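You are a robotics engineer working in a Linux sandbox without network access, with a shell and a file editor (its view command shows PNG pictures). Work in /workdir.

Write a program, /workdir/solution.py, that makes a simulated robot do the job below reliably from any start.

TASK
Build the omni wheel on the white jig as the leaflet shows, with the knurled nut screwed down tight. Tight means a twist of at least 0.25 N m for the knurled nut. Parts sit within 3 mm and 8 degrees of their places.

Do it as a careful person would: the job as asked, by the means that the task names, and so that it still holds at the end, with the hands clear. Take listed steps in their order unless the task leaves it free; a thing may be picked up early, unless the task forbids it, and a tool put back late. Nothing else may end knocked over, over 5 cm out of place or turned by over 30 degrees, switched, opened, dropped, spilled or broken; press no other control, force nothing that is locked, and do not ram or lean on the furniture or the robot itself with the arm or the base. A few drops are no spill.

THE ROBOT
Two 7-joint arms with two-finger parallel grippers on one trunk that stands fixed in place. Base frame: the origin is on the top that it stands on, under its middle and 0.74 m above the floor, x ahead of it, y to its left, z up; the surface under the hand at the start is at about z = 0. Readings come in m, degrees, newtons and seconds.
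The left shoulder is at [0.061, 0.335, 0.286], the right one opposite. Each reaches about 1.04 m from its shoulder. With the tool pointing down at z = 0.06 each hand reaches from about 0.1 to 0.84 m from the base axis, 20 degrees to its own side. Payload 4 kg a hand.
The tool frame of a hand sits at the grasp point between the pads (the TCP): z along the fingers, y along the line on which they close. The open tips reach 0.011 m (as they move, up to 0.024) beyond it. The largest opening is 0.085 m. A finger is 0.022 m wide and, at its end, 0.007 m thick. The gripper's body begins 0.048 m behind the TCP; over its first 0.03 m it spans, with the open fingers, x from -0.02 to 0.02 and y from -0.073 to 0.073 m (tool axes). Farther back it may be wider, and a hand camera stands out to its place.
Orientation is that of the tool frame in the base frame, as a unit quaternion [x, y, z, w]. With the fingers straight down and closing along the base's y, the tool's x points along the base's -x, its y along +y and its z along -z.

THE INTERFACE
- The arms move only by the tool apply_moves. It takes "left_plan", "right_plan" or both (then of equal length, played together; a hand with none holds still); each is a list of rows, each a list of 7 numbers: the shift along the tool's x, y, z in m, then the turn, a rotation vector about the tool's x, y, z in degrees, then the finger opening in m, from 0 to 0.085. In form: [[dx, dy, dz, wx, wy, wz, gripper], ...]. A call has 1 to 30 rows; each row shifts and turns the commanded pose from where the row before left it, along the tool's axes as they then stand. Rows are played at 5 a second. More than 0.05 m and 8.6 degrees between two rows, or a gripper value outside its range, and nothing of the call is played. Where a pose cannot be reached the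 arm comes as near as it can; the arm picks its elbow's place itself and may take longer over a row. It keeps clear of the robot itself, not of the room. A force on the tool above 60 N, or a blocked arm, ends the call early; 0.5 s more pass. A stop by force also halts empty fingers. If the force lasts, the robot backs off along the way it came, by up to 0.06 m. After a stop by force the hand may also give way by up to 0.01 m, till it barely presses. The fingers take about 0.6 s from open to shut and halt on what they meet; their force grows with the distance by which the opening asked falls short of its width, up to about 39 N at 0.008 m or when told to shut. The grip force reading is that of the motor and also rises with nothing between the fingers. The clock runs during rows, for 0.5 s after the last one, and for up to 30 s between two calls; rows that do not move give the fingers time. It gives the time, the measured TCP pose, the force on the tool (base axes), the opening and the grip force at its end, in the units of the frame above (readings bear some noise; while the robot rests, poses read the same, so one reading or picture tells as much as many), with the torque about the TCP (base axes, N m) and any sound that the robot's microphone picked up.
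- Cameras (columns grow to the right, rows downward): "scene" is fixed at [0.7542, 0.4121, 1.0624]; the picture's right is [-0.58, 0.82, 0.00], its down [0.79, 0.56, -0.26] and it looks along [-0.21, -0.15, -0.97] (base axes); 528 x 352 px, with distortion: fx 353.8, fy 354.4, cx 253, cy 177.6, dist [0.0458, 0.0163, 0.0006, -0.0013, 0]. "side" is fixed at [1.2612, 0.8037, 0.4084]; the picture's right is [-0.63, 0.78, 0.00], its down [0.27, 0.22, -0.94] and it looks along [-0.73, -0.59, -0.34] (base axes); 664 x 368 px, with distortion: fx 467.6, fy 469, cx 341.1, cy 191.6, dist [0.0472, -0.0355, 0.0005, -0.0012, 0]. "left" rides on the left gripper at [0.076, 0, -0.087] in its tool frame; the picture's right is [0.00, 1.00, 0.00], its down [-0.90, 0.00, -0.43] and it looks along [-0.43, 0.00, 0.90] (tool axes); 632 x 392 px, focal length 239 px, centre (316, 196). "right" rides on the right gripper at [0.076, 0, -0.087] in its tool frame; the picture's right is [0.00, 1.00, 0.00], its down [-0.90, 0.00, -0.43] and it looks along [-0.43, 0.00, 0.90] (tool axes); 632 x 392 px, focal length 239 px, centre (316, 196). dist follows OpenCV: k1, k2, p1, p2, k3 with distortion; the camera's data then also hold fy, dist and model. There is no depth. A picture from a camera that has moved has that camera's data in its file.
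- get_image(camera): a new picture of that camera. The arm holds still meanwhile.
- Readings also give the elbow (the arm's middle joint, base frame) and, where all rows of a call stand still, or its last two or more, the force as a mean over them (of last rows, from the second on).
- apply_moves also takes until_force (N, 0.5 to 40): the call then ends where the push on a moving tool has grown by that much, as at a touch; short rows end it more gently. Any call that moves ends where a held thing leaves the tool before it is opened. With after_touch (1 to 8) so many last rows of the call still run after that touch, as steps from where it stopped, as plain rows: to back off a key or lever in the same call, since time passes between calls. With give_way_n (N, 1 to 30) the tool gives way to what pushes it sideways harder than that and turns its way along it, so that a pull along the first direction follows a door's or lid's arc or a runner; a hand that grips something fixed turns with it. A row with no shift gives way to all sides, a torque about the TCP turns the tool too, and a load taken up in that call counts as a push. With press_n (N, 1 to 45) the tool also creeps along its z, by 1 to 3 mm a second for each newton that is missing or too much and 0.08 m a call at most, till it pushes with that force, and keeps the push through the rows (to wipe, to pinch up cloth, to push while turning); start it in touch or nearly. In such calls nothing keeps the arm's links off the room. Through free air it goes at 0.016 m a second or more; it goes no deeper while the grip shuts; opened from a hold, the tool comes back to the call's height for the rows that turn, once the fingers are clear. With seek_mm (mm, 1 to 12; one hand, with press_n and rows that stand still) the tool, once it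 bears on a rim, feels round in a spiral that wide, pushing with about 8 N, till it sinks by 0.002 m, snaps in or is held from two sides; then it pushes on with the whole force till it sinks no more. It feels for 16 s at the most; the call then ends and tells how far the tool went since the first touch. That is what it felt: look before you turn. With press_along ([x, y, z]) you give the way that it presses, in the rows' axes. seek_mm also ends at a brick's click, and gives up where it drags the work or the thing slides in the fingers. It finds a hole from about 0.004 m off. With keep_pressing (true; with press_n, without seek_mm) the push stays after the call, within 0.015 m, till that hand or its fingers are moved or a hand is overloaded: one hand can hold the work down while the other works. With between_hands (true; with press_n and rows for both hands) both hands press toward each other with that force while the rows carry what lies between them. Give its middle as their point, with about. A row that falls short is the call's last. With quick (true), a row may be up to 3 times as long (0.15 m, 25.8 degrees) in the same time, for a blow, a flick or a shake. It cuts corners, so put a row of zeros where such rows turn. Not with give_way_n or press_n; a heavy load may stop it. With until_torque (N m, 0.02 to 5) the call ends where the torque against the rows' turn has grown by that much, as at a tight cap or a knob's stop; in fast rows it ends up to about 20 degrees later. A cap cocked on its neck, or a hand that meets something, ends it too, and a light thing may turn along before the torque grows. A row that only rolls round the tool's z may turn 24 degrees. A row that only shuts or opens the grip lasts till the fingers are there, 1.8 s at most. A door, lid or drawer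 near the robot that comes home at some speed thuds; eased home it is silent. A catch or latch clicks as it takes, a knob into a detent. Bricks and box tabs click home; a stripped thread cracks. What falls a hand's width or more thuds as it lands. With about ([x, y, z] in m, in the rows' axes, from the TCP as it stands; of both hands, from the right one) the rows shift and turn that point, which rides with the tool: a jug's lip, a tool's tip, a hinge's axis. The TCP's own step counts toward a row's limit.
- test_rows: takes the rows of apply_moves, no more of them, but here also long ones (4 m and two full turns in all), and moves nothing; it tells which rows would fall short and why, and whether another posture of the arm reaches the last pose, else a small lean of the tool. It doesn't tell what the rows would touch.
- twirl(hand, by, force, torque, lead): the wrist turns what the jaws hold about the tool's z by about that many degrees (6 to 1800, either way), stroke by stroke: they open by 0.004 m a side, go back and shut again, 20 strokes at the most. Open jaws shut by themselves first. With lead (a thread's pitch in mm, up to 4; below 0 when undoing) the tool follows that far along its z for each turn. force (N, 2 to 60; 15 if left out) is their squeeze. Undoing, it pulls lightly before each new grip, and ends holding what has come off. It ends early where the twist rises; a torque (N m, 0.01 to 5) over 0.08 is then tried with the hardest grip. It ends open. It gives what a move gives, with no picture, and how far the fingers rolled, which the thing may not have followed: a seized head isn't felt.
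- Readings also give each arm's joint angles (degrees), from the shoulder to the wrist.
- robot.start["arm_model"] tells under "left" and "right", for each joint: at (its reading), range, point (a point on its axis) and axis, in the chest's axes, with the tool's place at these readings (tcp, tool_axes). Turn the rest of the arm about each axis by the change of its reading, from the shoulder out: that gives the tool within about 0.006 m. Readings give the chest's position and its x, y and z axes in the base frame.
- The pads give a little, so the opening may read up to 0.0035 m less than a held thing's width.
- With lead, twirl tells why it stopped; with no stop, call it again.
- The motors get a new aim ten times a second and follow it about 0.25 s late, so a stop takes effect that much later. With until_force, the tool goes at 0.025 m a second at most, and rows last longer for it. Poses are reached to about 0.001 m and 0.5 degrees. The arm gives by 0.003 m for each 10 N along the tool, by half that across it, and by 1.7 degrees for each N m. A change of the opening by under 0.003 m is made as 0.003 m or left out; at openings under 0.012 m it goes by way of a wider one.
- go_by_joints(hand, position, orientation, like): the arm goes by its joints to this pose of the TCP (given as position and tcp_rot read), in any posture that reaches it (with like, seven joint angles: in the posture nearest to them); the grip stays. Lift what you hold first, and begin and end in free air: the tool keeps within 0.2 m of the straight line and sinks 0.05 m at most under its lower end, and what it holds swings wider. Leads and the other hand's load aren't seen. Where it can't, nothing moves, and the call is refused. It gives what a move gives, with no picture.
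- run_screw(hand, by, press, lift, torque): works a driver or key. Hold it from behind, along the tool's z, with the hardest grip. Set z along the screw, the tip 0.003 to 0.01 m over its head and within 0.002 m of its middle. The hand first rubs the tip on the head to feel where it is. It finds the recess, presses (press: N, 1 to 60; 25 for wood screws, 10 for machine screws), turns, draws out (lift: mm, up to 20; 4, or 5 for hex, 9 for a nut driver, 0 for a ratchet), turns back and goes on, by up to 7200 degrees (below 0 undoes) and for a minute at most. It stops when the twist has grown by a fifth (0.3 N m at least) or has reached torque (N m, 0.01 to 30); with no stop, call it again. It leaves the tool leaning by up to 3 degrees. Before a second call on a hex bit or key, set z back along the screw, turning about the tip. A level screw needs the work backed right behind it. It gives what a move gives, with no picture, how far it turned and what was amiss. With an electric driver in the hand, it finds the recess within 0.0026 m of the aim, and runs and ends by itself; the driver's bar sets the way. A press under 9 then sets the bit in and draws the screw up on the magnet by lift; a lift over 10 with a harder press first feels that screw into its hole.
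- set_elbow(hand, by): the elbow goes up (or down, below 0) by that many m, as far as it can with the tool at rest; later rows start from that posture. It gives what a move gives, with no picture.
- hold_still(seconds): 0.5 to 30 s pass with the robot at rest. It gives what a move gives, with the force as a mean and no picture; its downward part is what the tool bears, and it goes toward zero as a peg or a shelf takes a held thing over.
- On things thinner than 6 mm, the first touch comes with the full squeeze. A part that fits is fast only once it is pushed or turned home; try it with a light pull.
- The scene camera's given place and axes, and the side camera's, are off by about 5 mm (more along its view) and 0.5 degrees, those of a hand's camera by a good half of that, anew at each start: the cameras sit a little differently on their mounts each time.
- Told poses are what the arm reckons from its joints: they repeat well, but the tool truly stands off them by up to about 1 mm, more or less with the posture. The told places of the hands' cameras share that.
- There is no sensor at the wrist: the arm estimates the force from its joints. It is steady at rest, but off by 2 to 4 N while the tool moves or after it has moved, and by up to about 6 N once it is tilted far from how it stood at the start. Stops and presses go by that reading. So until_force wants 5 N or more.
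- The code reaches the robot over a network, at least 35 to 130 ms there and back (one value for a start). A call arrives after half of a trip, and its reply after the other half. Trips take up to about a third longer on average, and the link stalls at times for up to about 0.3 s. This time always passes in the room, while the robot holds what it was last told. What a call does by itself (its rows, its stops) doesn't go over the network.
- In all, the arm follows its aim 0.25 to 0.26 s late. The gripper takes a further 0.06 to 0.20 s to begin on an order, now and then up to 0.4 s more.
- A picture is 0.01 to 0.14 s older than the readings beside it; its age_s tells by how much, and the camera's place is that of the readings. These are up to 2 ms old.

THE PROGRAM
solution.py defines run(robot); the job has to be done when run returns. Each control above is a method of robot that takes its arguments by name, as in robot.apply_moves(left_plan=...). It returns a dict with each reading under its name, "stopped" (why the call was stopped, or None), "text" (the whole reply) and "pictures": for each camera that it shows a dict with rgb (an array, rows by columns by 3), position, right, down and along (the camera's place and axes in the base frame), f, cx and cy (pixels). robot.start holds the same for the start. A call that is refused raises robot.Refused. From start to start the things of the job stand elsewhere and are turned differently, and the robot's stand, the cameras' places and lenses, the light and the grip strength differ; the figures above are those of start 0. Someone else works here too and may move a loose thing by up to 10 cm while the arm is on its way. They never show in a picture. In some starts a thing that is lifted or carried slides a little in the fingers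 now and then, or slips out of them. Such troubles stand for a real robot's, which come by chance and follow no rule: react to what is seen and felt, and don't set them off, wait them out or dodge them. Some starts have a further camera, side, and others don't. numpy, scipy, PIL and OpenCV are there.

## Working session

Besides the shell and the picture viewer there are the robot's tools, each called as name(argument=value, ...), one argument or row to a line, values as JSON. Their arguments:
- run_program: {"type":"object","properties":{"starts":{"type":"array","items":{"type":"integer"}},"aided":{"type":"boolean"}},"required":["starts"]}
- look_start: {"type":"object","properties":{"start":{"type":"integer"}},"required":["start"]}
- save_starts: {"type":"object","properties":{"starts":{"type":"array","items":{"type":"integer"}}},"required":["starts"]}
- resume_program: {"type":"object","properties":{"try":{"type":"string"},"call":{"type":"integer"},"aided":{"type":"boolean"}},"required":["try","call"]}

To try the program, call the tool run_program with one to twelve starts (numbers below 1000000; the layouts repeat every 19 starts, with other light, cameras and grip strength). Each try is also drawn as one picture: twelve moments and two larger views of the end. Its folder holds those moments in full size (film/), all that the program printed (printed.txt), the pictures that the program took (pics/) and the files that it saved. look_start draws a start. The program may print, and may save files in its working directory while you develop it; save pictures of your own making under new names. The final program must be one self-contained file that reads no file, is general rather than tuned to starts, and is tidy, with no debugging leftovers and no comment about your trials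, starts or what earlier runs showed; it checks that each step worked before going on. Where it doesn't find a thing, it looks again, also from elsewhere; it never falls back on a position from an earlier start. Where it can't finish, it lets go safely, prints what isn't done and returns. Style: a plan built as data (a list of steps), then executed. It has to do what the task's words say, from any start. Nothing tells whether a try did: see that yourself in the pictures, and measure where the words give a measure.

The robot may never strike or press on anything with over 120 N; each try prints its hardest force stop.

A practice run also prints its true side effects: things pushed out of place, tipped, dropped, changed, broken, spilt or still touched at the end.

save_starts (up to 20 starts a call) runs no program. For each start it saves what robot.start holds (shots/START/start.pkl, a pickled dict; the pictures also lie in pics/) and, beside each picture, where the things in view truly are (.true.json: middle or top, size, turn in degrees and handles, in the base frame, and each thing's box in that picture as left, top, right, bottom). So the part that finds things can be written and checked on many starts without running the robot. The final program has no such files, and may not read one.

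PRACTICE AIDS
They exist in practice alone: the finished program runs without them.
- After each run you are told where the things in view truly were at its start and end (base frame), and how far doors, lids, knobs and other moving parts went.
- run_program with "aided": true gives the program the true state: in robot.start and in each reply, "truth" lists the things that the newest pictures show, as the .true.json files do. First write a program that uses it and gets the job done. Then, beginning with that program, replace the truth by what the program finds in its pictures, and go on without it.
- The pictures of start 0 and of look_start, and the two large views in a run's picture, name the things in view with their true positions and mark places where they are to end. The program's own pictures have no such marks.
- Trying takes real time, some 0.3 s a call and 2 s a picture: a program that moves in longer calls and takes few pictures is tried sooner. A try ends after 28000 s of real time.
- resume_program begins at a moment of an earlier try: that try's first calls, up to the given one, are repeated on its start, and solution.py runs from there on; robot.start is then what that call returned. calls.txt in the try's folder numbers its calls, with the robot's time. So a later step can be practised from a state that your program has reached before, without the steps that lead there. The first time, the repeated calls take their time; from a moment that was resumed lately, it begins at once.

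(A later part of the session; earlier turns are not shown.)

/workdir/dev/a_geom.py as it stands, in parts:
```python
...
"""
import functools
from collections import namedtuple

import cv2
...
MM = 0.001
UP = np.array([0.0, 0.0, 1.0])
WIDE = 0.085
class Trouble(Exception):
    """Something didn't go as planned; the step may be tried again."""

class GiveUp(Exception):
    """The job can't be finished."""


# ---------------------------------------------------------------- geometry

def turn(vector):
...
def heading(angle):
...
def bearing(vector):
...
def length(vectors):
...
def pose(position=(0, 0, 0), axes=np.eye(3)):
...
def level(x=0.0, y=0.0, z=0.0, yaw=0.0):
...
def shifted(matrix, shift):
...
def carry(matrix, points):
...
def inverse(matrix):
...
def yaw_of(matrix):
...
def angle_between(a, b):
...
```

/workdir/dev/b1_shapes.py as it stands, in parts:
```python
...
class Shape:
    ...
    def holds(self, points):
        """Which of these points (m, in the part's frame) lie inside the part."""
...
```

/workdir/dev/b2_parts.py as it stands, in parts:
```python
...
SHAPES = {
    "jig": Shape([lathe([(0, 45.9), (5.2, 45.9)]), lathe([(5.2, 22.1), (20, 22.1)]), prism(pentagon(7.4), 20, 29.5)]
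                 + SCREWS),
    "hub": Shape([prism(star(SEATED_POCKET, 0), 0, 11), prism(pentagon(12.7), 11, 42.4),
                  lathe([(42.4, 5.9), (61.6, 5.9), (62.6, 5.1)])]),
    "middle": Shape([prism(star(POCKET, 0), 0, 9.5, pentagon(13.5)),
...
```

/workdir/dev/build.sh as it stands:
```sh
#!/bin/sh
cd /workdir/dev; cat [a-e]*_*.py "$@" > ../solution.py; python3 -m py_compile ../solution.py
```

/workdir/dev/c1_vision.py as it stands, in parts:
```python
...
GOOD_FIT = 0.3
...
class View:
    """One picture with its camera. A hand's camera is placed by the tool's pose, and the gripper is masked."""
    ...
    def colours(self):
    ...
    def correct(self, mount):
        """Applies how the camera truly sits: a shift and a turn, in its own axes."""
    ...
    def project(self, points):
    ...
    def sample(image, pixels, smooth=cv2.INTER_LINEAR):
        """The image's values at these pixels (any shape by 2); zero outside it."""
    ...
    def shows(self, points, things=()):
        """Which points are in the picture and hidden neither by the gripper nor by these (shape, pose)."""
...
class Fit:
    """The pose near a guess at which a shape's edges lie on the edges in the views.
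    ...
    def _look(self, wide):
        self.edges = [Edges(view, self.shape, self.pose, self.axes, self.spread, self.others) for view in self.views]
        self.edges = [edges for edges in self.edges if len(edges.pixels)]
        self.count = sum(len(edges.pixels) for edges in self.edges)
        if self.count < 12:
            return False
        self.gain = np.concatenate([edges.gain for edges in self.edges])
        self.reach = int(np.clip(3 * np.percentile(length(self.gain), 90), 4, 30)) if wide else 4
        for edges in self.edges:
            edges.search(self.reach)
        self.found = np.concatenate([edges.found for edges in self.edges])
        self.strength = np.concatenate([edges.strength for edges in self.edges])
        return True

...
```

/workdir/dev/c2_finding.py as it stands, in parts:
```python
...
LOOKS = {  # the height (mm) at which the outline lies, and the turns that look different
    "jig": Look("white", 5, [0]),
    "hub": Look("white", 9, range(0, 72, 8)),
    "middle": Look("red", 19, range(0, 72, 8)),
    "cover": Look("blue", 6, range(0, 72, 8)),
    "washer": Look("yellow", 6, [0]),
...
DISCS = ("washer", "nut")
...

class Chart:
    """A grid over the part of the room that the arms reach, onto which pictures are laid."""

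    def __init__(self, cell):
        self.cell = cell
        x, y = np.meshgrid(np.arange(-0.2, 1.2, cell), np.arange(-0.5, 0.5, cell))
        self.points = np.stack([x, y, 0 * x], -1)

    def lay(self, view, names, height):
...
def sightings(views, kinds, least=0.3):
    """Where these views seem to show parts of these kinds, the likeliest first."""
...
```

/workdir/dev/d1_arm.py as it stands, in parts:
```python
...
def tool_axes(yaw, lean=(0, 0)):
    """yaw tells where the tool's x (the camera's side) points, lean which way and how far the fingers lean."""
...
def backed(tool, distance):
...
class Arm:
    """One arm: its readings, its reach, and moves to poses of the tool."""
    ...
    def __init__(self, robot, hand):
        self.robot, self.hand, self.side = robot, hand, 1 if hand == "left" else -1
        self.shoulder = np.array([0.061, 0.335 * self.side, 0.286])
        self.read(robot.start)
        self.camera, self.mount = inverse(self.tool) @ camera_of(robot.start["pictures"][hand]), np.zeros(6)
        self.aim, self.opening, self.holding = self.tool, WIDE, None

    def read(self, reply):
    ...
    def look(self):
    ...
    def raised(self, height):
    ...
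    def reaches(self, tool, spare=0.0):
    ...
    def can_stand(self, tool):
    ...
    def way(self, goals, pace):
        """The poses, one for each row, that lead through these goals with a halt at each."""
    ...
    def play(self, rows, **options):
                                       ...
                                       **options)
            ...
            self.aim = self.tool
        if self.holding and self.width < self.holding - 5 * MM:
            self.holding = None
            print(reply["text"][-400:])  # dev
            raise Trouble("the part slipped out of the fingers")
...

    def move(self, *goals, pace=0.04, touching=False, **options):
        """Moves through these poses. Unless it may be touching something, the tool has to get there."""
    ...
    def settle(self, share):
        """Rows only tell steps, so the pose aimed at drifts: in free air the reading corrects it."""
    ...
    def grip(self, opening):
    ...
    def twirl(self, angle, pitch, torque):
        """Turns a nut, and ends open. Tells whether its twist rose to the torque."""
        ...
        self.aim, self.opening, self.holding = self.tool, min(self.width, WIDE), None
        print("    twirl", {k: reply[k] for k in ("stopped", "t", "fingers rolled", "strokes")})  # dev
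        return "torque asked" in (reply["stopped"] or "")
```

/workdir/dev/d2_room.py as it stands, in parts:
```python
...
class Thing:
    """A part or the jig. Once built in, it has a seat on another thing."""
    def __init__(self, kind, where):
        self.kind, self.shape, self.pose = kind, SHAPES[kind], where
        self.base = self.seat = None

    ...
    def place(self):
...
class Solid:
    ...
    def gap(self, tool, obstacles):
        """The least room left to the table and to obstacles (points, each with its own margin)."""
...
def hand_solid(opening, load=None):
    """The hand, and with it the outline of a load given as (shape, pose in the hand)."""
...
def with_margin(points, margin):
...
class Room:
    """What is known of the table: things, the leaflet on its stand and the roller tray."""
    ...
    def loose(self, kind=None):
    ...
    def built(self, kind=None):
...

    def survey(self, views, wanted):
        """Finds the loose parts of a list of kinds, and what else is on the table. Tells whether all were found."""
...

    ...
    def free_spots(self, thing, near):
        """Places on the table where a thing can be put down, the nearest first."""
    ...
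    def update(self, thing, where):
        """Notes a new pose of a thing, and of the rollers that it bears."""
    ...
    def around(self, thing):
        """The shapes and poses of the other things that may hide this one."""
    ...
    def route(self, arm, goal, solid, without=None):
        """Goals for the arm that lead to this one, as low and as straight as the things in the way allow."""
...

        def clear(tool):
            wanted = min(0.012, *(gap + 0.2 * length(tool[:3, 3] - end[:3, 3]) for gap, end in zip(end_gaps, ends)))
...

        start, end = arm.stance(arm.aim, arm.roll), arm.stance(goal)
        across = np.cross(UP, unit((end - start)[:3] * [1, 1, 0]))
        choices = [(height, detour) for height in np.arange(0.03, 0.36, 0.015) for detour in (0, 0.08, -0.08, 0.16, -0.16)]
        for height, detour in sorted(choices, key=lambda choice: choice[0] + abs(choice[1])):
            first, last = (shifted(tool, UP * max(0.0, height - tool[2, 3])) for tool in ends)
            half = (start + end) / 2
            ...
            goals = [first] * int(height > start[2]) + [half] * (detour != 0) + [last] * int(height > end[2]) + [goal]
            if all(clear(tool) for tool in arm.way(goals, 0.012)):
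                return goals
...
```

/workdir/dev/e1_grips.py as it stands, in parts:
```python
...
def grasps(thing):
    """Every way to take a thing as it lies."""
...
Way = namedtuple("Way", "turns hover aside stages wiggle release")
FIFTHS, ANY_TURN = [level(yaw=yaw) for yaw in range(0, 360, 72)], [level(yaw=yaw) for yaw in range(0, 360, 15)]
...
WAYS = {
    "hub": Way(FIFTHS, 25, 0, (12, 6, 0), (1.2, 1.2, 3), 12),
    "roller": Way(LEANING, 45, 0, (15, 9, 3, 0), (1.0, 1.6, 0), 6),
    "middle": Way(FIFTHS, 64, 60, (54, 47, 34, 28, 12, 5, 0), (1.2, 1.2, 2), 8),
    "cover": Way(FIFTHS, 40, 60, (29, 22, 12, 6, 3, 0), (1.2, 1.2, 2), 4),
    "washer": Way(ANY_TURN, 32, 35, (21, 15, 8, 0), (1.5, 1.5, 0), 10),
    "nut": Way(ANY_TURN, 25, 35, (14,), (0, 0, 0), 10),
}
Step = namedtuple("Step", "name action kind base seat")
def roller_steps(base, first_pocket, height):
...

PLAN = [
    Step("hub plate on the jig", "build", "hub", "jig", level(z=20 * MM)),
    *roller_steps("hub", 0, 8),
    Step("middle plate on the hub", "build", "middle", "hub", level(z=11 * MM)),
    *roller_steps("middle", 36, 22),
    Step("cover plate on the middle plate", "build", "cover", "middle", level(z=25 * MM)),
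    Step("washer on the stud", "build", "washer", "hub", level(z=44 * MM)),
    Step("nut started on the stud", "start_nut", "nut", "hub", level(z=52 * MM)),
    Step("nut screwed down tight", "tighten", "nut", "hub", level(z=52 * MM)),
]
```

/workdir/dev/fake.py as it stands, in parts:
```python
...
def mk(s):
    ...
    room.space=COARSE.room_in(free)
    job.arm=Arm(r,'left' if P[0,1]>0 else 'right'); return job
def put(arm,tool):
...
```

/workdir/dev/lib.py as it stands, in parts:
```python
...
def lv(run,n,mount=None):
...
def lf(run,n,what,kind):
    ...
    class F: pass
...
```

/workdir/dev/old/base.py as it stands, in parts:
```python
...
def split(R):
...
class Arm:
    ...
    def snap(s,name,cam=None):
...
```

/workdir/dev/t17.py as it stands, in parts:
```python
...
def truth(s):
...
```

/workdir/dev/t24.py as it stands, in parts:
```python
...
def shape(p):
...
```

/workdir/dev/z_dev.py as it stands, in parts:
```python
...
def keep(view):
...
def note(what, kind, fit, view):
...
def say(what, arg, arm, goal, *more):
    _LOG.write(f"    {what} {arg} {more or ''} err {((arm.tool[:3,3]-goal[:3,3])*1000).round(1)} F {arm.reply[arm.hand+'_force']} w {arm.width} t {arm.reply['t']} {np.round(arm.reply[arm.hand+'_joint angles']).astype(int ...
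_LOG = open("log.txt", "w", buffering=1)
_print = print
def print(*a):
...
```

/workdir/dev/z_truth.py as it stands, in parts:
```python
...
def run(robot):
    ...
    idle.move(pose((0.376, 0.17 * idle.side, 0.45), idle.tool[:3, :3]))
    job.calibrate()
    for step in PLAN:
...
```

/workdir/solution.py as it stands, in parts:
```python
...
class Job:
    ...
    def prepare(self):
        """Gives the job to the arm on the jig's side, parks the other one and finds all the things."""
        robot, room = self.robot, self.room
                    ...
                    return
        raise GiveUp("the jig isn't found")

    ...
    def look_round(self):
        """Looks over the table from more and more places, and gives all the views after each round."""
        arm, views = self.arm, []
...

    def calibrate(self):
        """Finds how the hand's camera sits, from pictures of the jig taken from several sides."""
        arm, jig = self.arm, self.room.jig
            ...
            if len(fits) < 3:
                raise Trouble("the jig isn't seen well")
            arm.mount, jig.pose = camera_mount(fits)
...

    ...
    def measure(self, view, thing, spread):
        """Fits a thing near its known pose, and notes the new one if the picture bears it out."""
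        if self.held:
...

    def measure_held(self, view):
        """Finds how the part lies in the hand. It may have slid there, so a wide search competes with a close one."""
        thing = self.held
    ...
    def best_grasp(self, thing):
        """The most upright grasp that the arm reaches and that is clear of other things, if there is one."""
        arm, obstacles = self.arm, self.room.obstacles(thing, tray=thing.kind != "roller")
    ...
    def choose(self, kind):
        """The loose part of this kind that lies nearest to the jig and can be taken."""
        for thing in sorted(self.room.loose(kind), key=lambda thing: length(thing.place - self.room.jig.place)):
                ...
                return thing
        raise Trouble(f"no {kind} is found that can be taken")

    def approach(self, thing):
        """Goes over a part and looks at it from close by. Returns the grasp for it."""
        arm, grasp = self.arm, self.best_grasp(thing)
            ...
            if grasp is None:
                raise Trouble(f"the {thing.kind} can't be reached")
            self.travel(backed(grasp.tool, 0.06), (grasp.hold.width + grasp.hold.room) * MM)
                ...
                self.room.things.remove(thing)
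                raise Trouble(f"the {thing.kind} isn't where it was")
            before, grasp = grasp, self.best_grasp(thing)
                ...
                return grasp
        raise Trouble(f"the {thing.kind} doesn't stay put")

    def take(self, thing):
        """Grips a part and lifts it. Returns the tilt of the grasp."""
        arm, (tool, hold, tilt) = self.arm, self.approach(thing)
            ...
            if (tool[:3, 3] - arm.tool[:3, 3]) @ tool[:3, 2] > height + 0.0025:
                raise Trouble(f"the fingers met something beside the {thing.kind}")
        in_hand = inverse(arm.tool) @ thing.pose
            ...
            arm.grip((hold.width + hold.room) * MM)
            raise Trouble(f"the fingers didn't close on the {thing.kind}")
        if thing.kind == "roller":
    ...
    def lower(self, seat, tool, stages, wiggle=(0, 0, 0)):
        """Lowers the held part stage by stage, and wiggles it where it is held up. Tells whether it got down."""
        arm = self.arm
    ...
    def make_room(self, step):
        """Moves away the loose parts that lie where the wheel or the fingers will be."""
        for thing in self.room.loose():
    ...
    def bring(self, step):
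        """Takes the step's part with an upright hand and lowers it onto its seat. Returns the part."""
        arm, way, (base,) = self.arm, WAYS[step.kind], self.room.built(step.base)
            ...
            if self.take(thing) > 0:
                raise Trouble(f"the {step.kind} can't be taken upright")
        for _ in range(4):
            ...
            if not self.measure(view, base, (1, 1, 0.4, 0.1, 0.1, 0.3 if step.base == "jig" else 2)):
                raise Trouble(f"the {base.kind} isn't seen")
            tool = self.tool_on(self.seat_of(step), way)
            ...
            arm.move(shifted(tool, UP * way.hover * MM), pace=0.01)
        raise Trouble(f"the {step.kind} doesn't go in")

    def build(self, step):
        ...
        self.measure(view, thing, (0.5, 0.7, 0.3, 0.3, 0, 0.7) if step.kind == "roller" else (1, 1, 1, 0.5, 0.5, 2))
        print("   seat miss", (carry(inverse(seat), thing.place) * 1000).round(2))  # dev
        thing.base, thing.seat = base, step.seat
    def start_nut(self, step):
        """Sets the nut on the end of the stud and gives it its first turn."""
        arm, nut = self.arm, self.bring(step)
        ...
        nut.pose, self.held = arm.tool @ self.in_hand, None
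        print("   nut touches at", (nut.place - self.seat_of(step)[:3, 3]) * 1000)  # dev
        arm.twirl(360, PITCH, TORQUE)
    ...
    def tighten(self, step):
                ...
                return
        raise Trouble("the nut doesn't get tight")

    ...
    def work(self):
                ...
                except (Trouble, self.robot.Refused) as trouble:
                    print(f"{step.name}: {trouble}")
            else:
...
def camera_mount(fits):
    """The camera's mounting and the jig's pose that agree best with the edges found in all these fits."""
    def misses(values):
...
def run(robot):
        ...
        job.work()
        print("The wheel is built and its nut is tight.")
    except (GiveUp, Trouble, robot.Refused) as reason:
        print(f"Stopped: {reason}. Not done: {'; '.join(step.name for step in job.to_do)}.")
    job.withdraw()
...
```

```bash
cd /workdir; cat > dev/t26.py <<'E'
import sys; sys.path.insert(0,'dev')
from lib import *
import re
rng=np.random.default_rng(0)
def tint(v,kind,where,others):
    P=carry(where,SHAPES[kind].body[::3]); P=P[v.shows(P,others)]
    px=v.project(P); c=View.sample(v.colours[LOOKS[kind].colour],px).mean()
    rgb=View.sample(v.rgb,px)+12; sat=np.log(rgb.max(1)/rgb.min(1))
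    return c,np.mean(sat<0.25)
for run in sys.argv[1:]:
    k=0; res={}; tr={}
    for f in sorted(glob.glob(f'runs/{run}/v*_measure_*.fit')):
        n,kind=re.match(r'v(\d+)_measure_(\w+).fit',f.split('/')[2]).groups(); n=int(n); v=lv(run,n); F=lf(run,n,'measure',kind)
        if kind=='roller' and F.sp[0]<1:
            base=[lf(run,n,'measure',b) for b in ('hub','middle') if glob.glob(f'runs/{run}/v{n:03d}_measure_{b}.fit')][0]
            c=base.pose[:3,3]; out=[]
            for j in range(5):
                g=pose(c)@level(yaw=72*(j-k%5))@pose(-c)@F.guess
                out.append(('*' if j==k%5 else '+' if j<k%5 else '-')+'%.2f/%.2f'%tint(v,kind,g,[o for o in F.others if length(o[1][:3,3]-g[:3,3])>0.01]))
            print(n,out); k+=1
        else:
            tr.setdefault(kind,[]).append(round(float(tint(v,kind,F.pose,F.others)[0]),2))
    for kk,r in tr.items(): print(kk,sorted(r))
E
time python3 dev/t26.py 012_start2 012_start6
```

```text
15 ['*0.97/1.00', '-0.00/1.00', '-0.01/0.80', '-0.02/0.82', '-0.17/0.95']
18 ['+0.98/1.00', '*0.98/1.00', '-0.01/0.78', '-0.02/0.67', '-0.04/0.72']
21 ['+0.93/1.00', '+0.50/0.92', '*0.98/1.00', '-0.27/0.99', '-0.08/0.55']
24 ['+0.98/1.00', '+0.90/1.00', '+0.42/1.00', '*0.99/1.00', '-0.26/0.98']
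27 ['+0.65/0.98', '+0.84/1.00', '+0.97/1.00', '+0.98/1.00', '*0.99/1.00']
33 ['*0.94/0.96', '-0.00/0.28', '-0.00/0.35', '-0.02/0.20', '-0.06/0.12']
36 ['+0.96/0.96', '*0.93/0.95', '-0.00/0.17', '-0.00/0.19', '-0.01/0.13']
39 ['+0.89/0.91', '+0.18/0.60', '*0.95/0.96', '-0.08/0.14', '-0.02/0.18']
42 ['+0.91/0.94', '+0.85/0.86', '+0.38/0.45', '*0.95/0.96', '-0.07/0.14']
45 ['+0.95/0.96', '+0.89/0.92', '+0.94/0.97', '+0.52/0.64', '*0.97/0.97']
hub [0.0, 0.18, 0.47, 0.51, 0.54, 0.57, 0.58, 0.58, 0.59, 0.59, 0.61, 0.61, 0.62, 0.65, 0.7]
jig [0.38]
roller [0.97, 0.97, 0.97, 0.98, 0.98, 0.98, 0.98, 0.98, 0.98, 0.98]
middle [0.96, 0.96, 0.96, 0.97, 0.98, 0.98, 0.98, 0.98, 0.98, 0.98, 0.98, 0.99, 1.0]
cover [0.96, 0.98, 0.99]
washer [0.98, 1.0, 1.0]
nut [0.97, 0.97, 0.97, 0.98, 0.99, 0.99, 0.99]
21 ['*0.98/1.00', '-0.01/1.00', '-0.01/1.00', '-0.01/1.00', '-0.18/1.00']
24 ['+0.97/1.00', '*0.97/1.00', '-0.00/1.00', '-0.01/1.00', '-0.02/1.00']
27 ['+0.87/1.00', '+0.71/1.00', '*0.98/1.00', '-0.21/1.00', '-0.03/1.00']
30 ['+0.96/1.00', '+0.82/1.00', '+0.50/1.00', '*0.98/1.00', '-0.20/0.99']
33 ['+0.63/0.96', '+0.83/1.00', '+0.96/1.00', '+0.94/1.00', '*0.97/1.00']
39 ['*0.95/0.95', '-0.06/0.41', '-0.00/0.63', '-0.01/0.36', '-0.06/0.11']
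42 ['+0.95/0.94', '*0.92/0.92', '-0.08/0.38', '-0.00/0.63', '-0.01/0.36']
45 ['+0.88/0.85', '+0.51/0.43', '*0.95/0.94', '-0.07/0.10', '-0.01/0.34']
48 ['+0.89/0.88', '+0.87/0.86', '+0.43/0.57', '*0.96/0.96', '-0.08/0.10']
51 ['+0.94/0.94', '+0.87/0.87', '+0.83/0.85', '+0.39/0.42', '*0.96/0.95']
middle [0.97, 0.97, 0.97, 0.97, 0.97, 0.97, 0.97, 0.97, 0.97, 0.98, 0.98, 0.98, 0.98, 1.0]
hub [0.0, 0.18, 0.5, 0.54, 0.54, 0.56, 0.58, 0.6, 0.6, 0.6, 0.61, 0.62, 0.62, 0.62, 0.63, 0.77]
jig [0.38]
roller [0.94, 0.96, 0.97, 0.97, 0.97, 0.97, 0.97, 0.98, 0.98, 0.98]
cover [0.99, 1.0]
washer [0.98, 1.0, 1.0]
nut [0.64, 0.96, 0.96, 0.98, 0.99, 0.99, 0.99]
real	0m9.221s
user	0m8.493s
sys	0m0.880s
```

```bash
cd /workdir; cp dev/e2_job.py dev/old/e2_job_012.py; python3 - <<'E'
def sub(p,old,new,cnt=1):
    s=open(p).read(); assert s.count(old)>=1,(p,old); open(p,'w').write(s.replace(old,new,cnt))
def between(p,a,b,new):
    s=open(p).read(); i=s.index(a); j=s.index(b,i) if b else len(s); open(p,'w').write(s[:i]+new+s[j:])
sub('dev/c1_vision.py','self.count < 12','self.count < 30')
sub('dev/c2_finding.py','class Chart:','''def has_its_colour(view, kind, where, others=()):
    """Whether a part's colour shows where the part is thought to be. White in the shade can't be told."""
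    points, colour = carry(where, SHAPES[kind].body[::3]), LOOKS[kind].colour
    shares = View.sample(view.colours[colour], view.project(points[view.shows(points, others)]))
    return colour == "white" or shares.sum() > 0.5 * len(shares)


class Chart:''')
p='dev/d2_room.py'
between(p,'        def clear(tool):','        start, end = arm.stance','''        def clear(tool, widening):
            wanted = min(gap + widening * length(tool[:3, 3] - end[:3, 3]) for gap, end in zip(end_gaps, ends))
            return arm.reaches(tool, spare=-0.006) and solid.gap(tool, obstacles) > min(wanted, 0.012) - 0.001

''')
between(p,'        choices = [(height','            first, last','''        choices = itertools.product((0.2, 0.0), np.arange(0.03, 0.36, 0.015), (0, 0.08, -0.08, 0.16, -0.16))
        for widening, height, detour in sorted(choices, key=lambda choice: choice[1] + abs(choice[2]) - 9 * choice[0]):
''')
sub(p,'all(clear(tool) for','all(clear(tool, widening) for')
sub('dev/a_geom.py','import functools\n','import functools\nimport itertools\n')
p='dev/d1_arm.py'
between(p,'        if self.holding and self.width','            self.holding = None','''        if self.holding and (self.width < self.holding - 5 * MM or "left the tool" in (reply["stopped"] or "")):
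''')
sub(p,'print(reply["text"][-400:])  # dev','print("   ", reply["stopped"], self.tool[:3, 3], self.width, reply["t"])  # dev')
sub(p,'''        print("    twirl", {k: reply[k] for k in ("stopped", "t", "fingers rolled", "strokes")})  # dev''','''        print("    twirl", {k: reply[k] for k in ("stopped", "t", "fingers rolled", "strokes", self.hand + "_force", self.hand + "_grip_width")})  # dev''')
p='dev/e1_grips.py'
between(p,'PLAN = [',None,'''PLAN = [
    Step("jig and parts found", "prepare", None, None, None),
    Step("hub plate on the jig", "build", "hub", "jig", level(z=20 * MM)),
    *roller_steps("hub", 0, 8),
    Step("middle plate on the hub", "build", "middle", "hub", level(z=11 * MM)),
    *roller_steps("middle", 36, 22),
    Step("cover plate on the middle plate", "build", "cover", "middle", level(z=25 * MM)),
    Step("washer on the stud", "build", "washer", "hub", level(z=44 * MM)),
    Step("nut started on the stud", "start_nut", "nut", "hub", level(z=61 * MM)),
    Step("nut screwed down tight", "tighten", None, "hub", level(z=52 * MM)),
]

''')
sub(p,'"nut": Way(ANY_TURN, 25, 35, (14,), (0, 0, 0), 10),','"nut": Way(ANY_TURN, 16, 35, (5,), (0, 0, 0), 10),')
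E
cat > dev/e2_job.py <<'E'
# ---------------------------------------------------------------- the job

LOOKOUTS = [  # rounds of places to look from: x, y and the way of the tool's x, as for the left hand
    [(0.27, 0.2, 90), (0.47, 0.25, 90), (0.66, 0.22, 90)],
    [(0.62, 0.08, 90), (0.35, 0.07, 90)],
    [(0.36, 0.2, 0), (0.64, 0.3, 0), (0.5, 0.15, -90)],
]
LOOKOUT_HEIGHT, TRIES, PITCH, TORQUE = 0.31, 6, 1.75, 0.45
ON_SEAT = 2.5 * MM


class Job:
    def __init__(self, robot):
        self.robot, self.room, self.to_do = robot, Room(), list(PLAN)
        self.arms = {arm.side: arm for arm in (Arm(robot, "left"), Arm(robot, "right"))}
        self.arm, self.held, self.in_hand = self.arms[1], None, None

    # ---- getting to know the table

    def prepare(self, _):
        """Gives the job to the arm on the jig's side, parks the other one and finds all the things."""
        room, pictures = self.room, self.robot.start["pictures"]
        found = sightings([View(pictures["scene"])], ["jig"], 0.6)
        first = -1 if found and found[0].pose[1, 3] < 0 else 1
        for side in (first, -first):
            self.arm, idle = self.arms[side], self.arms[-side]
            idle.move(idle.raised(0.45), pose((0.376, 0.17 * idle.side, 0.45), idle.aim[:3, :3]))
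            self.arm.move(self.arm.raised(LOOKOUT_HEIGHT))
            for views in self.look_round():
                for sighting in sightings(views, ["jig"], 0.65)[:1]:
                    room.things = [Thing("jig", sighting.pose)]
                    room.survey(views, self.wanted())
                    self.calibrate()
                    for view in views:
                        view.correct(self.arm.mount)
                    if not room.survey(views, self.wanted()):
                        self.search()
                    return
        raise Trouble("the jig isn't found")

    def wanted(self):
        return [step.kind for step in self.to_do if step.kind]

    def look_round(self):
        """Looks over the table from more and more places, and gives all the views after each round."""
        arm, views = self.arm, []
        for places in LOOKOUTS:
            for x, y, yaw in places:
                self.travel(pose((x, y * arm.side, LOOKOUT_HEIGHT), tool_axes(yaw * arm.side)), WIDE)
                views.append(arm.look())
                keep(views[-1])  # dev
            yield views

    def search(self):
        """Looks for the loose parts anew, till all are found or there is no other place to look from."""
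        for views in self.look_round():
            if self.room.survey(views, self.wanted()):
                return

    def look_at(self, place, stances):
        """Gives views of a place, from those stances that are free: each a yaw, a height and a shift ahead."""
        arm = self.arm
        ahead = bearing(place - arm.shoulder)
        for yaw, height, beyond in stances:
            tool = pose(place + UP * height + heading(ahead) * beyond, tool_axes(ahead + yaw * arm.side))
            if arm.reaches(tool) and hand_solid(WIDE).gap(tool, self.room.obstacles()) > 0.005:
                self.travel(tool, WIDE)
                yield arm.look()

    def calibrate(self):
        """Finds how the hand's camera sits, from pictures of the jig taken from several sides."""
        arm, jig = self.arm, self.room.jig
        views = list(self.look_at(jig.place, [(90, 0.1, 0), (90, 0.1, -0.14), (90, 0.1, 0.14),
                                              (0, 0.12, 0.02), (0, 0.12, -0.09), (-90, 0.1, 0)]))
        jig.pose = max((Fit(views[:1], jig.shape, jig.pose @ level(yaw=yaw), (4, 4, 4, 0, 0, 4))
                        for yaw in range(0, 72, 12)), key=lambda fit: fit.quality).pose
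        for spread in (4, 1):
            fits = [Fit([view], jig.shape, jig.pose, (spread, spread, spread, 0.3, 0.3, 1.5),
                        others=self.room.around(jig)) for view in views]
            for fit in fits * (spread == 1): note("calibrate", "jig", fit, fit.views[0])  # dev
            fits = [fit for fit in fits if fit.quality > GOOD_FIT]
            if len(fits) < 3:
                raise Trouble("the jig isn't seen well")
            arm.mount, jig.pose = camera_mount(fits)
        print("mount", (arm.mount * [1000, 1000, 1000, 1, 1, 1]).round(2), (jig.place * 1000).round(2), yaw_of(jig.pose))  # dev

    # ---- moving and measuring

    def travel(self, goal, opening=None):
        arm = self.arm
        solid = hand_solid(max(arm.width, opening or 0), (self.held.shape, self.in_hand) if self.held else None)
        arm.opening = opening or arm.opening
        arm.move(*self.room.route(arm, goal, solid, self.held))

    def measure(self, view, thing, spread):
        """Fits a thing near its known pose, and notes the new one if the picture bears it out."""
        if self.held:
            self.held.pose = view.tool @ self.in_hand
        others = self.room.around(thing)
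        fit = Fit([view], thing.shape, thing.pose, spread, turn(UP * yaw_of(thing.pose)), others)
        note("measure", thing.kind, fit, view)  # dev
        if fit.quality < GOOD_FIT or not has_its_colour(view, thing.kind, fit.pose, others):
            print("      rejected")  # dev
            return False
        self.room.update(thing, fit.pose)
        return True

    def measure_held(self, view):
        """Finds how the part lies in the hand. It may have slid there, so a wide search competes with a close one."""
        thing = self.held
        spread = (1, 0.3, 0.6, 0, 0.7, 0.5) if thing.kind == "roller" else (1.5, 1, 1.5, 1, 2, 1.5)
        close, wide = (Fit([view], thing.shape, view.tool @ self.in_hand, spread, view.tool[:3, :3])
                       for spread in (spread, (4, 0.3, 4, 0, 7, 0.5)))
        note("held", thing.kind, close, view); note("wide", thing.kind, wide, view)  # dev
        fit = wide if wide.quality > close.quality + 0.06 else close
        if fit is wide: print("      SLID")  # dev
        if fit.quality > GOOD_FIT:
            self.in_hand = inverse(view.tool) @ fit.pose
        return fit.quality > GOOD_FIT

    # ---- taking and putting down

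    def best_grasp(self, thing):
        """The most upright grasp that the arm reaches and that is clear of other things, if there is one."""
        arm, obstacles = self.arm, self.room.obstacles(thing, tray=thing.kind != "roller")
        options = [grasp for grasp in grasps(thing) if arm.can_stand(grasp.tool)
                   and arm.reaches(backed(grasp.tool, 0.06)) and arm.reaches(shifted(grasp.tool, UP * 0.09))]
        for grasp in sorted(options, key=lambda grasp: grasp.tilt + arm.swing(grasp.tool) / 100):
            if hand_solid((grasp.hold.width + grasp.hold.room) * MM).gap(grasp.tool, obstacles) > 0.001:
                return grasp
        return None

    def choose(self, kind):
        """The loose part of this kind that lies nearest to the jig and can be taken."""
        for thing in sorted(self.room.loose(kind), key=lambda thing: length(thing.place - self.room.jig.place)):
            if self.best_grasp(thing):
                return thing
        raise Trouble(f"no {kind} is found that can be taken")

    def approach(self, thing):
        """Goes over a part and looks at it from close by. Returns the grasp for it."""
        arm, grasp = self.arm, self.best_grasp(thing)
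        spread = (0.7, 0.7, 1.5, 0, 0, 0) if thing.base else (3, 3, 0.3, 0, 0, 4 * (thing.kind not in DISCS))
        for _ in range(3):
            if grasp is None:
                raise Trouble(f"the {thing.kind} can't be reached")
            self.travel(backed(grasp.tool, 0.06), (grasp.hold.width + grasp.hold.room) * MM)
            if not self.measure(arm.look(), thing, spread):
                raise Trouble(f"the {thing.kind} isn't where it was")
            before, grasp = grasp, self.best_grasp(thing)
            if (grasp and grasp.hold.width == before.hold.width and arm.swing(grasp.tool) < 20
                    and length((grasp.tool - before.tool)[:3, 3]) < 0.008):
                return grasp
        raise Trouble(f"the {thing.kind} doesn't stay put")

    def reach_for(self, thing):
        """Brings the open fingers down on both sides of a part. Returns the grasp."""
        arm, grasp = self.arm, self.approach(thing)
        arm.move(backed(grasp.tool, 0.025))
        for height in (0.008, 0.0):
            arm.move(backed(grasp.tool, height), pace=0.01, touching=True)
            say("down", height, arm, backed(grasp.tool, height))  # dev
            if carry(inverse(grasp.tool), arm.tool[:3, 3])[2] < -height - 0.0025:
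                raise Trouble(f"the fingers met something beside the {thing.kind}")
        return grasp

    def take(self, thing):
        """Grips a part and lifts it. Returns the tilt of the grasp."""
        arm, (tool, hold, tilt) = self.arm, self.reach_for(thing)
        in_hand = inverse(arm.tool) @ thing.pose
        arm.grip(0.0)
        say("gripped", thing.kind, arm, tool, tilt)  # dev
        if abs(arm.width - hold.width * MM) > 0.007:
            arm.grip((hold.width + hold.room) * MM)
            raise Trouble(f"the fingers didn't close on the {thing.kind}")
        if thing.kind == "roller":  # the fingers have centred it and turned it straight
            in_hand = pose(in_hand[:3, 3] * [1, 0, 1], turn([180, 0, 0]) @ turn(UP * 90))
        self.held, self.in_hand, arm.holding = thing, in_hand, arm.width
        arm.move(shifted(tool, UP * 0.015), pace=0.008, touching=True)
        arm.move(shifted(tool, UP * 0.04), pace=0.015)
        return tilt

    def lower(self, seat, tool, stages, wiggle=(0, 0, 0)):
        """Lowers the held part stage by stage, and wiggles it where it is held up. Tells whether it got down."""
        arm = self.arm
        arm.move(shifted(tool, UP * stages[0] * MM), pace=0.02)
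        for stage in stages[1:]:
            goal = shifted(tool, UP * stage * MM)
            arm.move(goal, pace=0.004, touching=True)
            say("lower", stage, arm, goal)  # dev
            for x, y, yaw in np.diag(wiggle)[[2, 1, 0]]:
                if (x or y or yaw) and arm.tool[2, 3] > goal[2, 3] + 1.5 * MM:
                    offsets = [level(x * sign * MM, y * sign * MM, 0, yaw * sign) for sign in (1, -1, 0)]
                    arm.move(*(seat @ offset @ inverse(seat) @ goal for offset in offsets), pace=0.0012, touching=True)
                    say("WIGGLE", (x, y, yaw), arm, goal)  # dev
            if arm.tool[2, 3] > goal[2, 3] + 1.8 * MM:
                return False
            if arm.tool[2, 3] < goal[2, 3] + 0.9 * MM:
                arm.settle(0.4)
        return True

    def let_go(self):
        arm, thing = self.arm, self.held
        thing.pose, self.held = arm.tool @ self.in_hand, None
        arm.grip(arm.width + WAYS[thing.kind].release * MM)
        say("let go", thing.kind, arm, arm.aim)  # dev
        self.back_off()

    def back_off(self):
        self.arm.move(backed(self.arm.aim, 0.02), pace=0.007, touching=True)
        self.arm.move(backed(self.arm.aim, 0.04), pace=0.02)

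    def places_aside(self):
        """Poses on free pieces of table where the upright hand reaches the held part; last, where it came from."""
        arm, thing = self.arm, self.held
        obstacles, solid = self.room.obstacles(thing), hand_solid(arm.width + 0.01)
        lying, rest = arm.tool @ self.in_hand, -thing.shape.extent[0, 2] * (thing.kind == "roller")
        for spot in self.room.free_spots(thing, lying[:3, 3]):
            swing = bearing(spot - arm.shoulder) - bearing(lying[:3, 3] - arm.shoulder)
            seat = level(*spot[:2], rest, yaw_of(lying) + swing)
            tool = seat @ inverse(self.in_hand)
            if (all(arm.reaches(pose(spot + UP * z, tool_axes(0)), 0.02) for z in (0, 0.12))
                    and arm.can_stand(tool) and solid.gap(shifted(tool, UP * 0.03), obstacles) > 0.005):
                yield seat
        yield thing.home

    def put_aside(self):
        """Puts the held part down by feel on the nearest free place."""
        thing, seat = self.held, next(self.places_aside())
        self.travel(shifted(seat @ inverse(self.in_hand), UP * 0.03))
        stages = (12, 7, 3, 0) if self.measure_held(self.arm.look()) else range(28, -1, -4)
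        self.lower(seat, seat @ inverse(self.in_hand), stages)
        self.let_go()
        thing.pose = thing.home = seat

    def make_room(self, step):
        """Moves away the loose parts that lie where the wheel or the fingers will be."""
        for thing in self.room.loose():
            cloud = thing.cloud()
            apart = length((cloud - self.room.jig.place)[:, :2])
            if thing.kind != step.kind and (apart < np.where(cloud[:, 2] > 0.015, 0.085, 0.066)).any():
                self.take(thing)
                self.put_aside()

    # ---- building

    def seat_of(self, step):
        seat = self.room.built(step.base)[0].pose @ step.seat
        return level(*seat[:3, 3], yaw_of(seat))

    def tool_on(self, step):
        """The pose of the tool that puts the held part on the step's seat with the least turning of the hand."""
        tools = [self.seat_of(step) @ alike @ inverse(self.in_hand) for alike in WAYS[step.kind].turns]
        solid, obstacles = hand_solid(self.arm.width), with_margin(self.room.leaflet, 0.005)
        tools = [tool for tool in tools if self.arm.can_stand(tool) and solid.gap(tool, obstacles) > 0]
        if not tools:
            raise Trouble(f"the {step.kind} can't be brought to its place")
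        return min(tools, key=self.arm.swing)

    def bring(self, step):
        """Takes the step's part with an upright hand and lowers it onto its seat."""
        arm, way, (base,) = self.arm, WAYS[step.kind], self.room.built(step.base)
        self.make_room(step)
        thing = self.choose(step.kind)
        if self.take(thing) > 0 and step.kind != "roller":
            self.put_aside()
            if self.take(thing) > 0:
                raise Trouble(f"the {step.kind} can't be taken upright")
        for _ in range(4):
            tool = self.tool_on(step)
            self.travel(shifted(tool, (UP * way.hover - heading(yaw_of(tool)) * way.aside) * MM))
            view = arm.look()
            if not self.measure_held(view):
                raise Trouble(f"the {step.kind} isn't seen in the hand")
            if not self.measure(view, base, (1, 1, 0.4, 0.1, 0.1, 0.3 if step.base == "jig" else 2)):
                raise Trouble(f"the {base.kind} isn't seen")
            tool = self.tool_on(step)
            arm.move(shifted(tool, UP * way.hover * MM))
            if self.lower(self.seat_of(step), tool, way.stages, way.wiggle):
                return
            arm.move(shifted(tool, UP * way.hover * MM), pace=0.01)
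        raise Trouble(f"the {step.kind} doesn't go in")

    def lies_on_seat(self, step, thing):
        """Looks, if need be from several sides, whether a part lies on the step's seat, and notes it if so."""
        (base,), thing.pose = self.room.built(step.base), self.seat_of(step)
        spread = (0.5, 0.7, 0.3, 0.3, 0, 0.7) if thing.kind == "roller" else (1, 1, 1, 0.5, 0.5, 2)
        others = self.look_at(thing.place, [(0, 0.1, 0), (90, 0.1, 0), (-90, 0.1, 0)])
        for view in itertools.chain([self.arm.look()], others):
            if thing.kind == "roller":
                self.measure(view, base, (1, 1, 0.4, 0.1, 0.1, 2))
            thing.pose = seat = self.seat_of(step)
            if self.measure(view, thing, spread) and length(thing.place - seat[:3, 3]) < ON_SEAT:
                print("   seat miss", (carry(inverse(seat), thing.place) * 1000).round(2))  # dev
                thing.base, thing.seat = base, step.seat
                return True
        return False

    def confirm(self, step, thing):
        if not self.lies_on_seat(step, thing):
            raise Trouble(f"the {thing.kind} isn't seen in its place")

    def build(self, step):
        self.bring(step)
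        thing = self.held
        self.let_go()
        self.confirm(step, thing)

    def turn_nut(self, nut, angle):
        """Turns the nut between the fingers, then backs off. Tells whether its twist rose to the torque."""
        before = self.arm.tool[2, 3]
        stopped = self.arm.twirl(angle, PITCH, TORQUE)
        nut.pose = shifted(nut.pose, UP * (self.arm.tool[2, 3] - before))
        self.back_off()
        return stopped

    def start_nut(self, step):
        """Sets the nut on the end of the stud and gives it its first turn."""
        self.bring(step)
        if length(self.in_hand[:2, 3]) > 2.5 * MM or angle_between(self.in_hand[:3, 2], -UP) > 4:
            raise Trouble("the nut has slid off the axis of the hand")
        self.arm.play([np.zeros(6)] * 8, press_n=5)
        nut, self.held = self.held, None
        print("   nut touches at", ((self.arm.tool @ self.in_hand)[:3, 3] - self.seat_of(step)[:3, 3]) * 1000)  # dev
        self.turn_nut(nut, 360)
        self.confirm(step, nut)

    def tighten(self, step):
        """Turns the nut till it stops the wrist twice running with the torque asked for, and lies on the washer."""
        (nut,), stops = self.room.built("nut"), 0
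        for _ in range(8):
            self.reach_for(nut)
            stops = stops + 1 if self.turn_nut(nut, 1080) else 0
            if stops == 2:
                return self.confirm(step, nut)
        raise Trouble("the nut doesn't get tight")

    # ---- running the plan

    def clear_hand(self):
        """Takes the hand up from the work and puts down what it still holds."""
        arm = self.arm
        arm.aim = arm.tool
        if self.held and not arm.holding:
            self.room.things.remove(self.held)
            self.held = None
        arm.move(shifted(arm.aim, UP * 0.03) if self.held else backed(arm.aim, 0.03), pace=0.01, touching=True)
        arm.move(arm.raised(0.14), pace=0.02, touching=True)
        if self.held:
            self.put_aside()

    def recover(self, step):
        """Gets ready for another try. Tells whether the step's part is in its place after all."""
        snap(self.robot, self.arm)  # dev
        self.clear_hand()
        if step.kind:
            self.room.things.append(Thing(step.kind, self.seat_of(step)))
            if self.lies_on_seat(step, self.room.things[-1]):
                return True
            self.search()
        return False

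    def carry_out(self, step):
        print("STEP", step.name, self.arm.reply["t"])  # dev
        for attempt in range(TRIES):
            try:
                if not (attempt and self.recover(step)):
                    getattr(self, step.action)(step)
                return True
            except (Trouble, self.robot.Refused) as trouble:
                print(f"{step.name}: {trouble}")
        return False

    def withdraw(self):
        for _ in range(TRIES):
            try:
                self.clear_hand()
                return self.arm.move(self.arm.raised(0.25), touching=True)
            except (Trouble, self.robot.Refused) as trouble:
                print(f"withdrawing: {trouble}")


def camera_mount(fits):
    """The camera's mounting and the jig's pose that agree best with the edges found in all these fits."""
    def misses(values):
        mount, where = values[:6] * [MM, MM, MM, 1, 1, 1], level(*values[6:9] * MM, values[9])
        rows = [values[:3] / 4, values[3:6] / 0.3, [values[8] / 0.1]]
        for fit in fits:
            (edges,) = fit.edges
            edges.view.correct(mount)
            off = ((edges.view.project(carry(where, edges.local)) - edges.pixels) * edges.across).sum(1)
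            rows.append((off - fit.target) * np.sqrt(fit.weight) * 0.5)
        return np.concatenate(rows)

    first = np.r_[np.zeros(6), fits[0].pose[:3, 3] / MM, yaw_of(fits[0].pose)]
    values = least_squares(misses, first, x_scale="jac").x
    misses(values)
    return values[:6] * [MM, MM, MM, 1, 1, 1], level(*values[6:9] * MM, values[9])


def run(robot):
    job = Job(robot)
    while job.to_do and job.carry_out(job.to_do[0]):
        job.to_do.pop(0)
    job.withdraw()
    if job.to_do:
        print("Not done: " + "; ".join(step.name for step in job.to_do) + ".")
    else:
        print("The wheel is built and its nut is tight.")
E
python3 - <<'E'
def sub(p,old,new,cnt=1):
    s=open(p).read(); assert s.count(old)>=1,(p,old); open(p,'w').write(s.replace(old,new,cnt))
sub('/workdir/dev/d2_room.py','self.kind, self.shape, self.pose = kind, SHAPES[kind], where','self.kind, self.shape, self.pose, self.home = kind, SHAPES[kind], where, where')
sub('/workdir/dev/a_geom.py','''class GiveUp(Exception):
    """The job can't be finished."""


''','')
sub('/workdir/dev/z_dev.py','_LOG = open','''def snap(robot, arm):
    keep(arm.look()); robot.get_image(camera="scene"); _LOG.write(f"  snap v{len(_SEEN)}\\n")
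_LOG = open''')
E
python3 - <<'E'
import sys,os; os.chdir('/workdir'); sys.path.insert(0,'dev')
from t17 import *
for s in range(19):
    V=views(s); f=sightings([V['scene']],['jig'],0.6); g=sightings([V[c] for c in ('scene','left','right')],['jig'],0.6); print(s,[(round(x.score,2),x.pose[:2,3].round(2).tolist()) for x in f[:2]],len(g),truth(s)[-1][1][1])
E
```

```text
0 [(0.76, [0.5, 0.2])] 3 0.2
1 [(0.83, [0.51, 0.2])] 3 0.2
2 [(0.83, [0.51, 0.2])] 2 0.2
3 [(0.82, [0.49, -0.21])] 3 -0.2
4 [(0.85, [0.52, 0.2])] 3 0.2
5 [(0.87, [0.51, 0.2])] 2 0.2
6 [(0.73, [0.5, 0.19])] 2 0.2
7 [] 1 -0.2
8 [(0.86, [0.5, 0.2])] 3 0.2
9 [(0.67, [0.51, 0.2])] 2 0.2
10 [(0.78, [0.5, 0.2])] 3 0.2
11 [(0.75, [0.51, 0.2])] 2 0.2
12 [(0.69, [0.56, 0.2])] 2 0.2
13 [(0.8, [0.51, 0.21])] 3 0.2
14 [(0.81, [0.51, 0.19])] 3 0.2
15 [(0.83, [0.51, 0.2])] 3 0.2
16 [(0.66, [0.51, 0.2])] 2 0.2
17 [(0.84, [0.51, 0.2])] 2 0.2
18 [(0.71, [0.49, 0.2])] 3 0.2
```

```bash
cd /workdir; cat > dev/ed.py <<'E'
def sub(p,old,new,cnt=1):
    p='/workdir/dev/'+p; s=open(p).read(); assert s.count(old)>=1,(p,old); open(p,'w').write(s.replace(old,new,cnt))
def between(p,a,b,new):
    p='/workdir/dev/'+p; s=open(p).read(); i=s.index(a); j=s.index(b,i) if b else len(s); open(p,'w').write(s[:i]+new+s[j:])
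E
mv dev/ed.py dev/xed.py; cd dev; python3 - <<'E'
from xed import *
p='e2_job.py'
between(p,'        self.arms = {arm.side','    # ---- getting','''        self.arms, pictures = [Arm(robot, "left"), Arm(robot, "right")], robot.start["pictures"]
        found = sightings([View(pictures["scene"])] + [View(pictures[arm.hand], arm) for arm in self.arms], ["jig"], 0.6)
        if found and found[0].pose[1, 3] < 0:
            self.arms.reverse()
        self.arm, self.held, self.in_hand = self.arms[0], None, None

''')
between(p,'        room, pictures = self.room','            idle.move(','''        room = self.room
        for self.arm, idle in (self.arms, self.arms[::-1]):
''')
sub(p,'''            self.room.things.append(Thing(step.kind, self.seat_of(step)))
            if self.lies_on_seat(step, self.room.things[-1]):
''','''            if self.lies_on_seat(step, self.room.thing_at(step.kind, self.seat_of(step))):
''')
sub(p,'''        nut, self.held = self.held, None
''','''        nut = self.held
''')
sub(p,'''        nut.pose = shifted(nut.pose, UP * (self.arm.tool[2, 3] - before))
''','''        nut.pose, self.held = shifted(nut.pose, UP * (self.arm.tool[2, 3] - before)), None
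''')
sub(p,'''        self.travel(shifted(seat @ inverse(self.in_hand), UP * 0.03))
        stages = (12, 7, 3, 0) if self.measure_held(self.arm.look()) else range(28, -1, -4)''','''        self.travel(shifted(seat @ inverse(self.in_hand), UP * 0.04))
        stages = (12, 7, 3, 0) if self.measure_held(self.arm.look()) else range(36, -1, -4)''')
sub('d2_room.py','    def survey(self','''    def thing_at(self, kind, where):
        """The loose thing of a kind that is noted near a pose, or else a new one there."""
        near = [thing for thing in self.loose(kind) if length(thing.place - where[:3, 3]) < 0.02]
        if not near:
            self.things.append(Thing(kind, where))
        return near[0] if near else self.things[-1]

    def survey(self''')
E
cd ..; sed -i "s/job.arm=Arm(r,'left' if P\[0,1\]>0 else 'right'); return job/return job/" dev/fake.py; python3 dev/fake.py | grep -c NOWAY; python3 dev/fake.py | sed -n 14p; dev/build.sh z_dev.py; python3 -m pyflakes solution.py 2>&1 | head
```

```text
0
13 [('hub', 0, 28.5), 1, ('middle', 0, 48.5), 1, ('cover', 33, 13.8), 1, ('washer', 0, 41.8), 1, ('nut', 39, 37.6), 2] 7.0s
python3.13: No module named pyflakes
```

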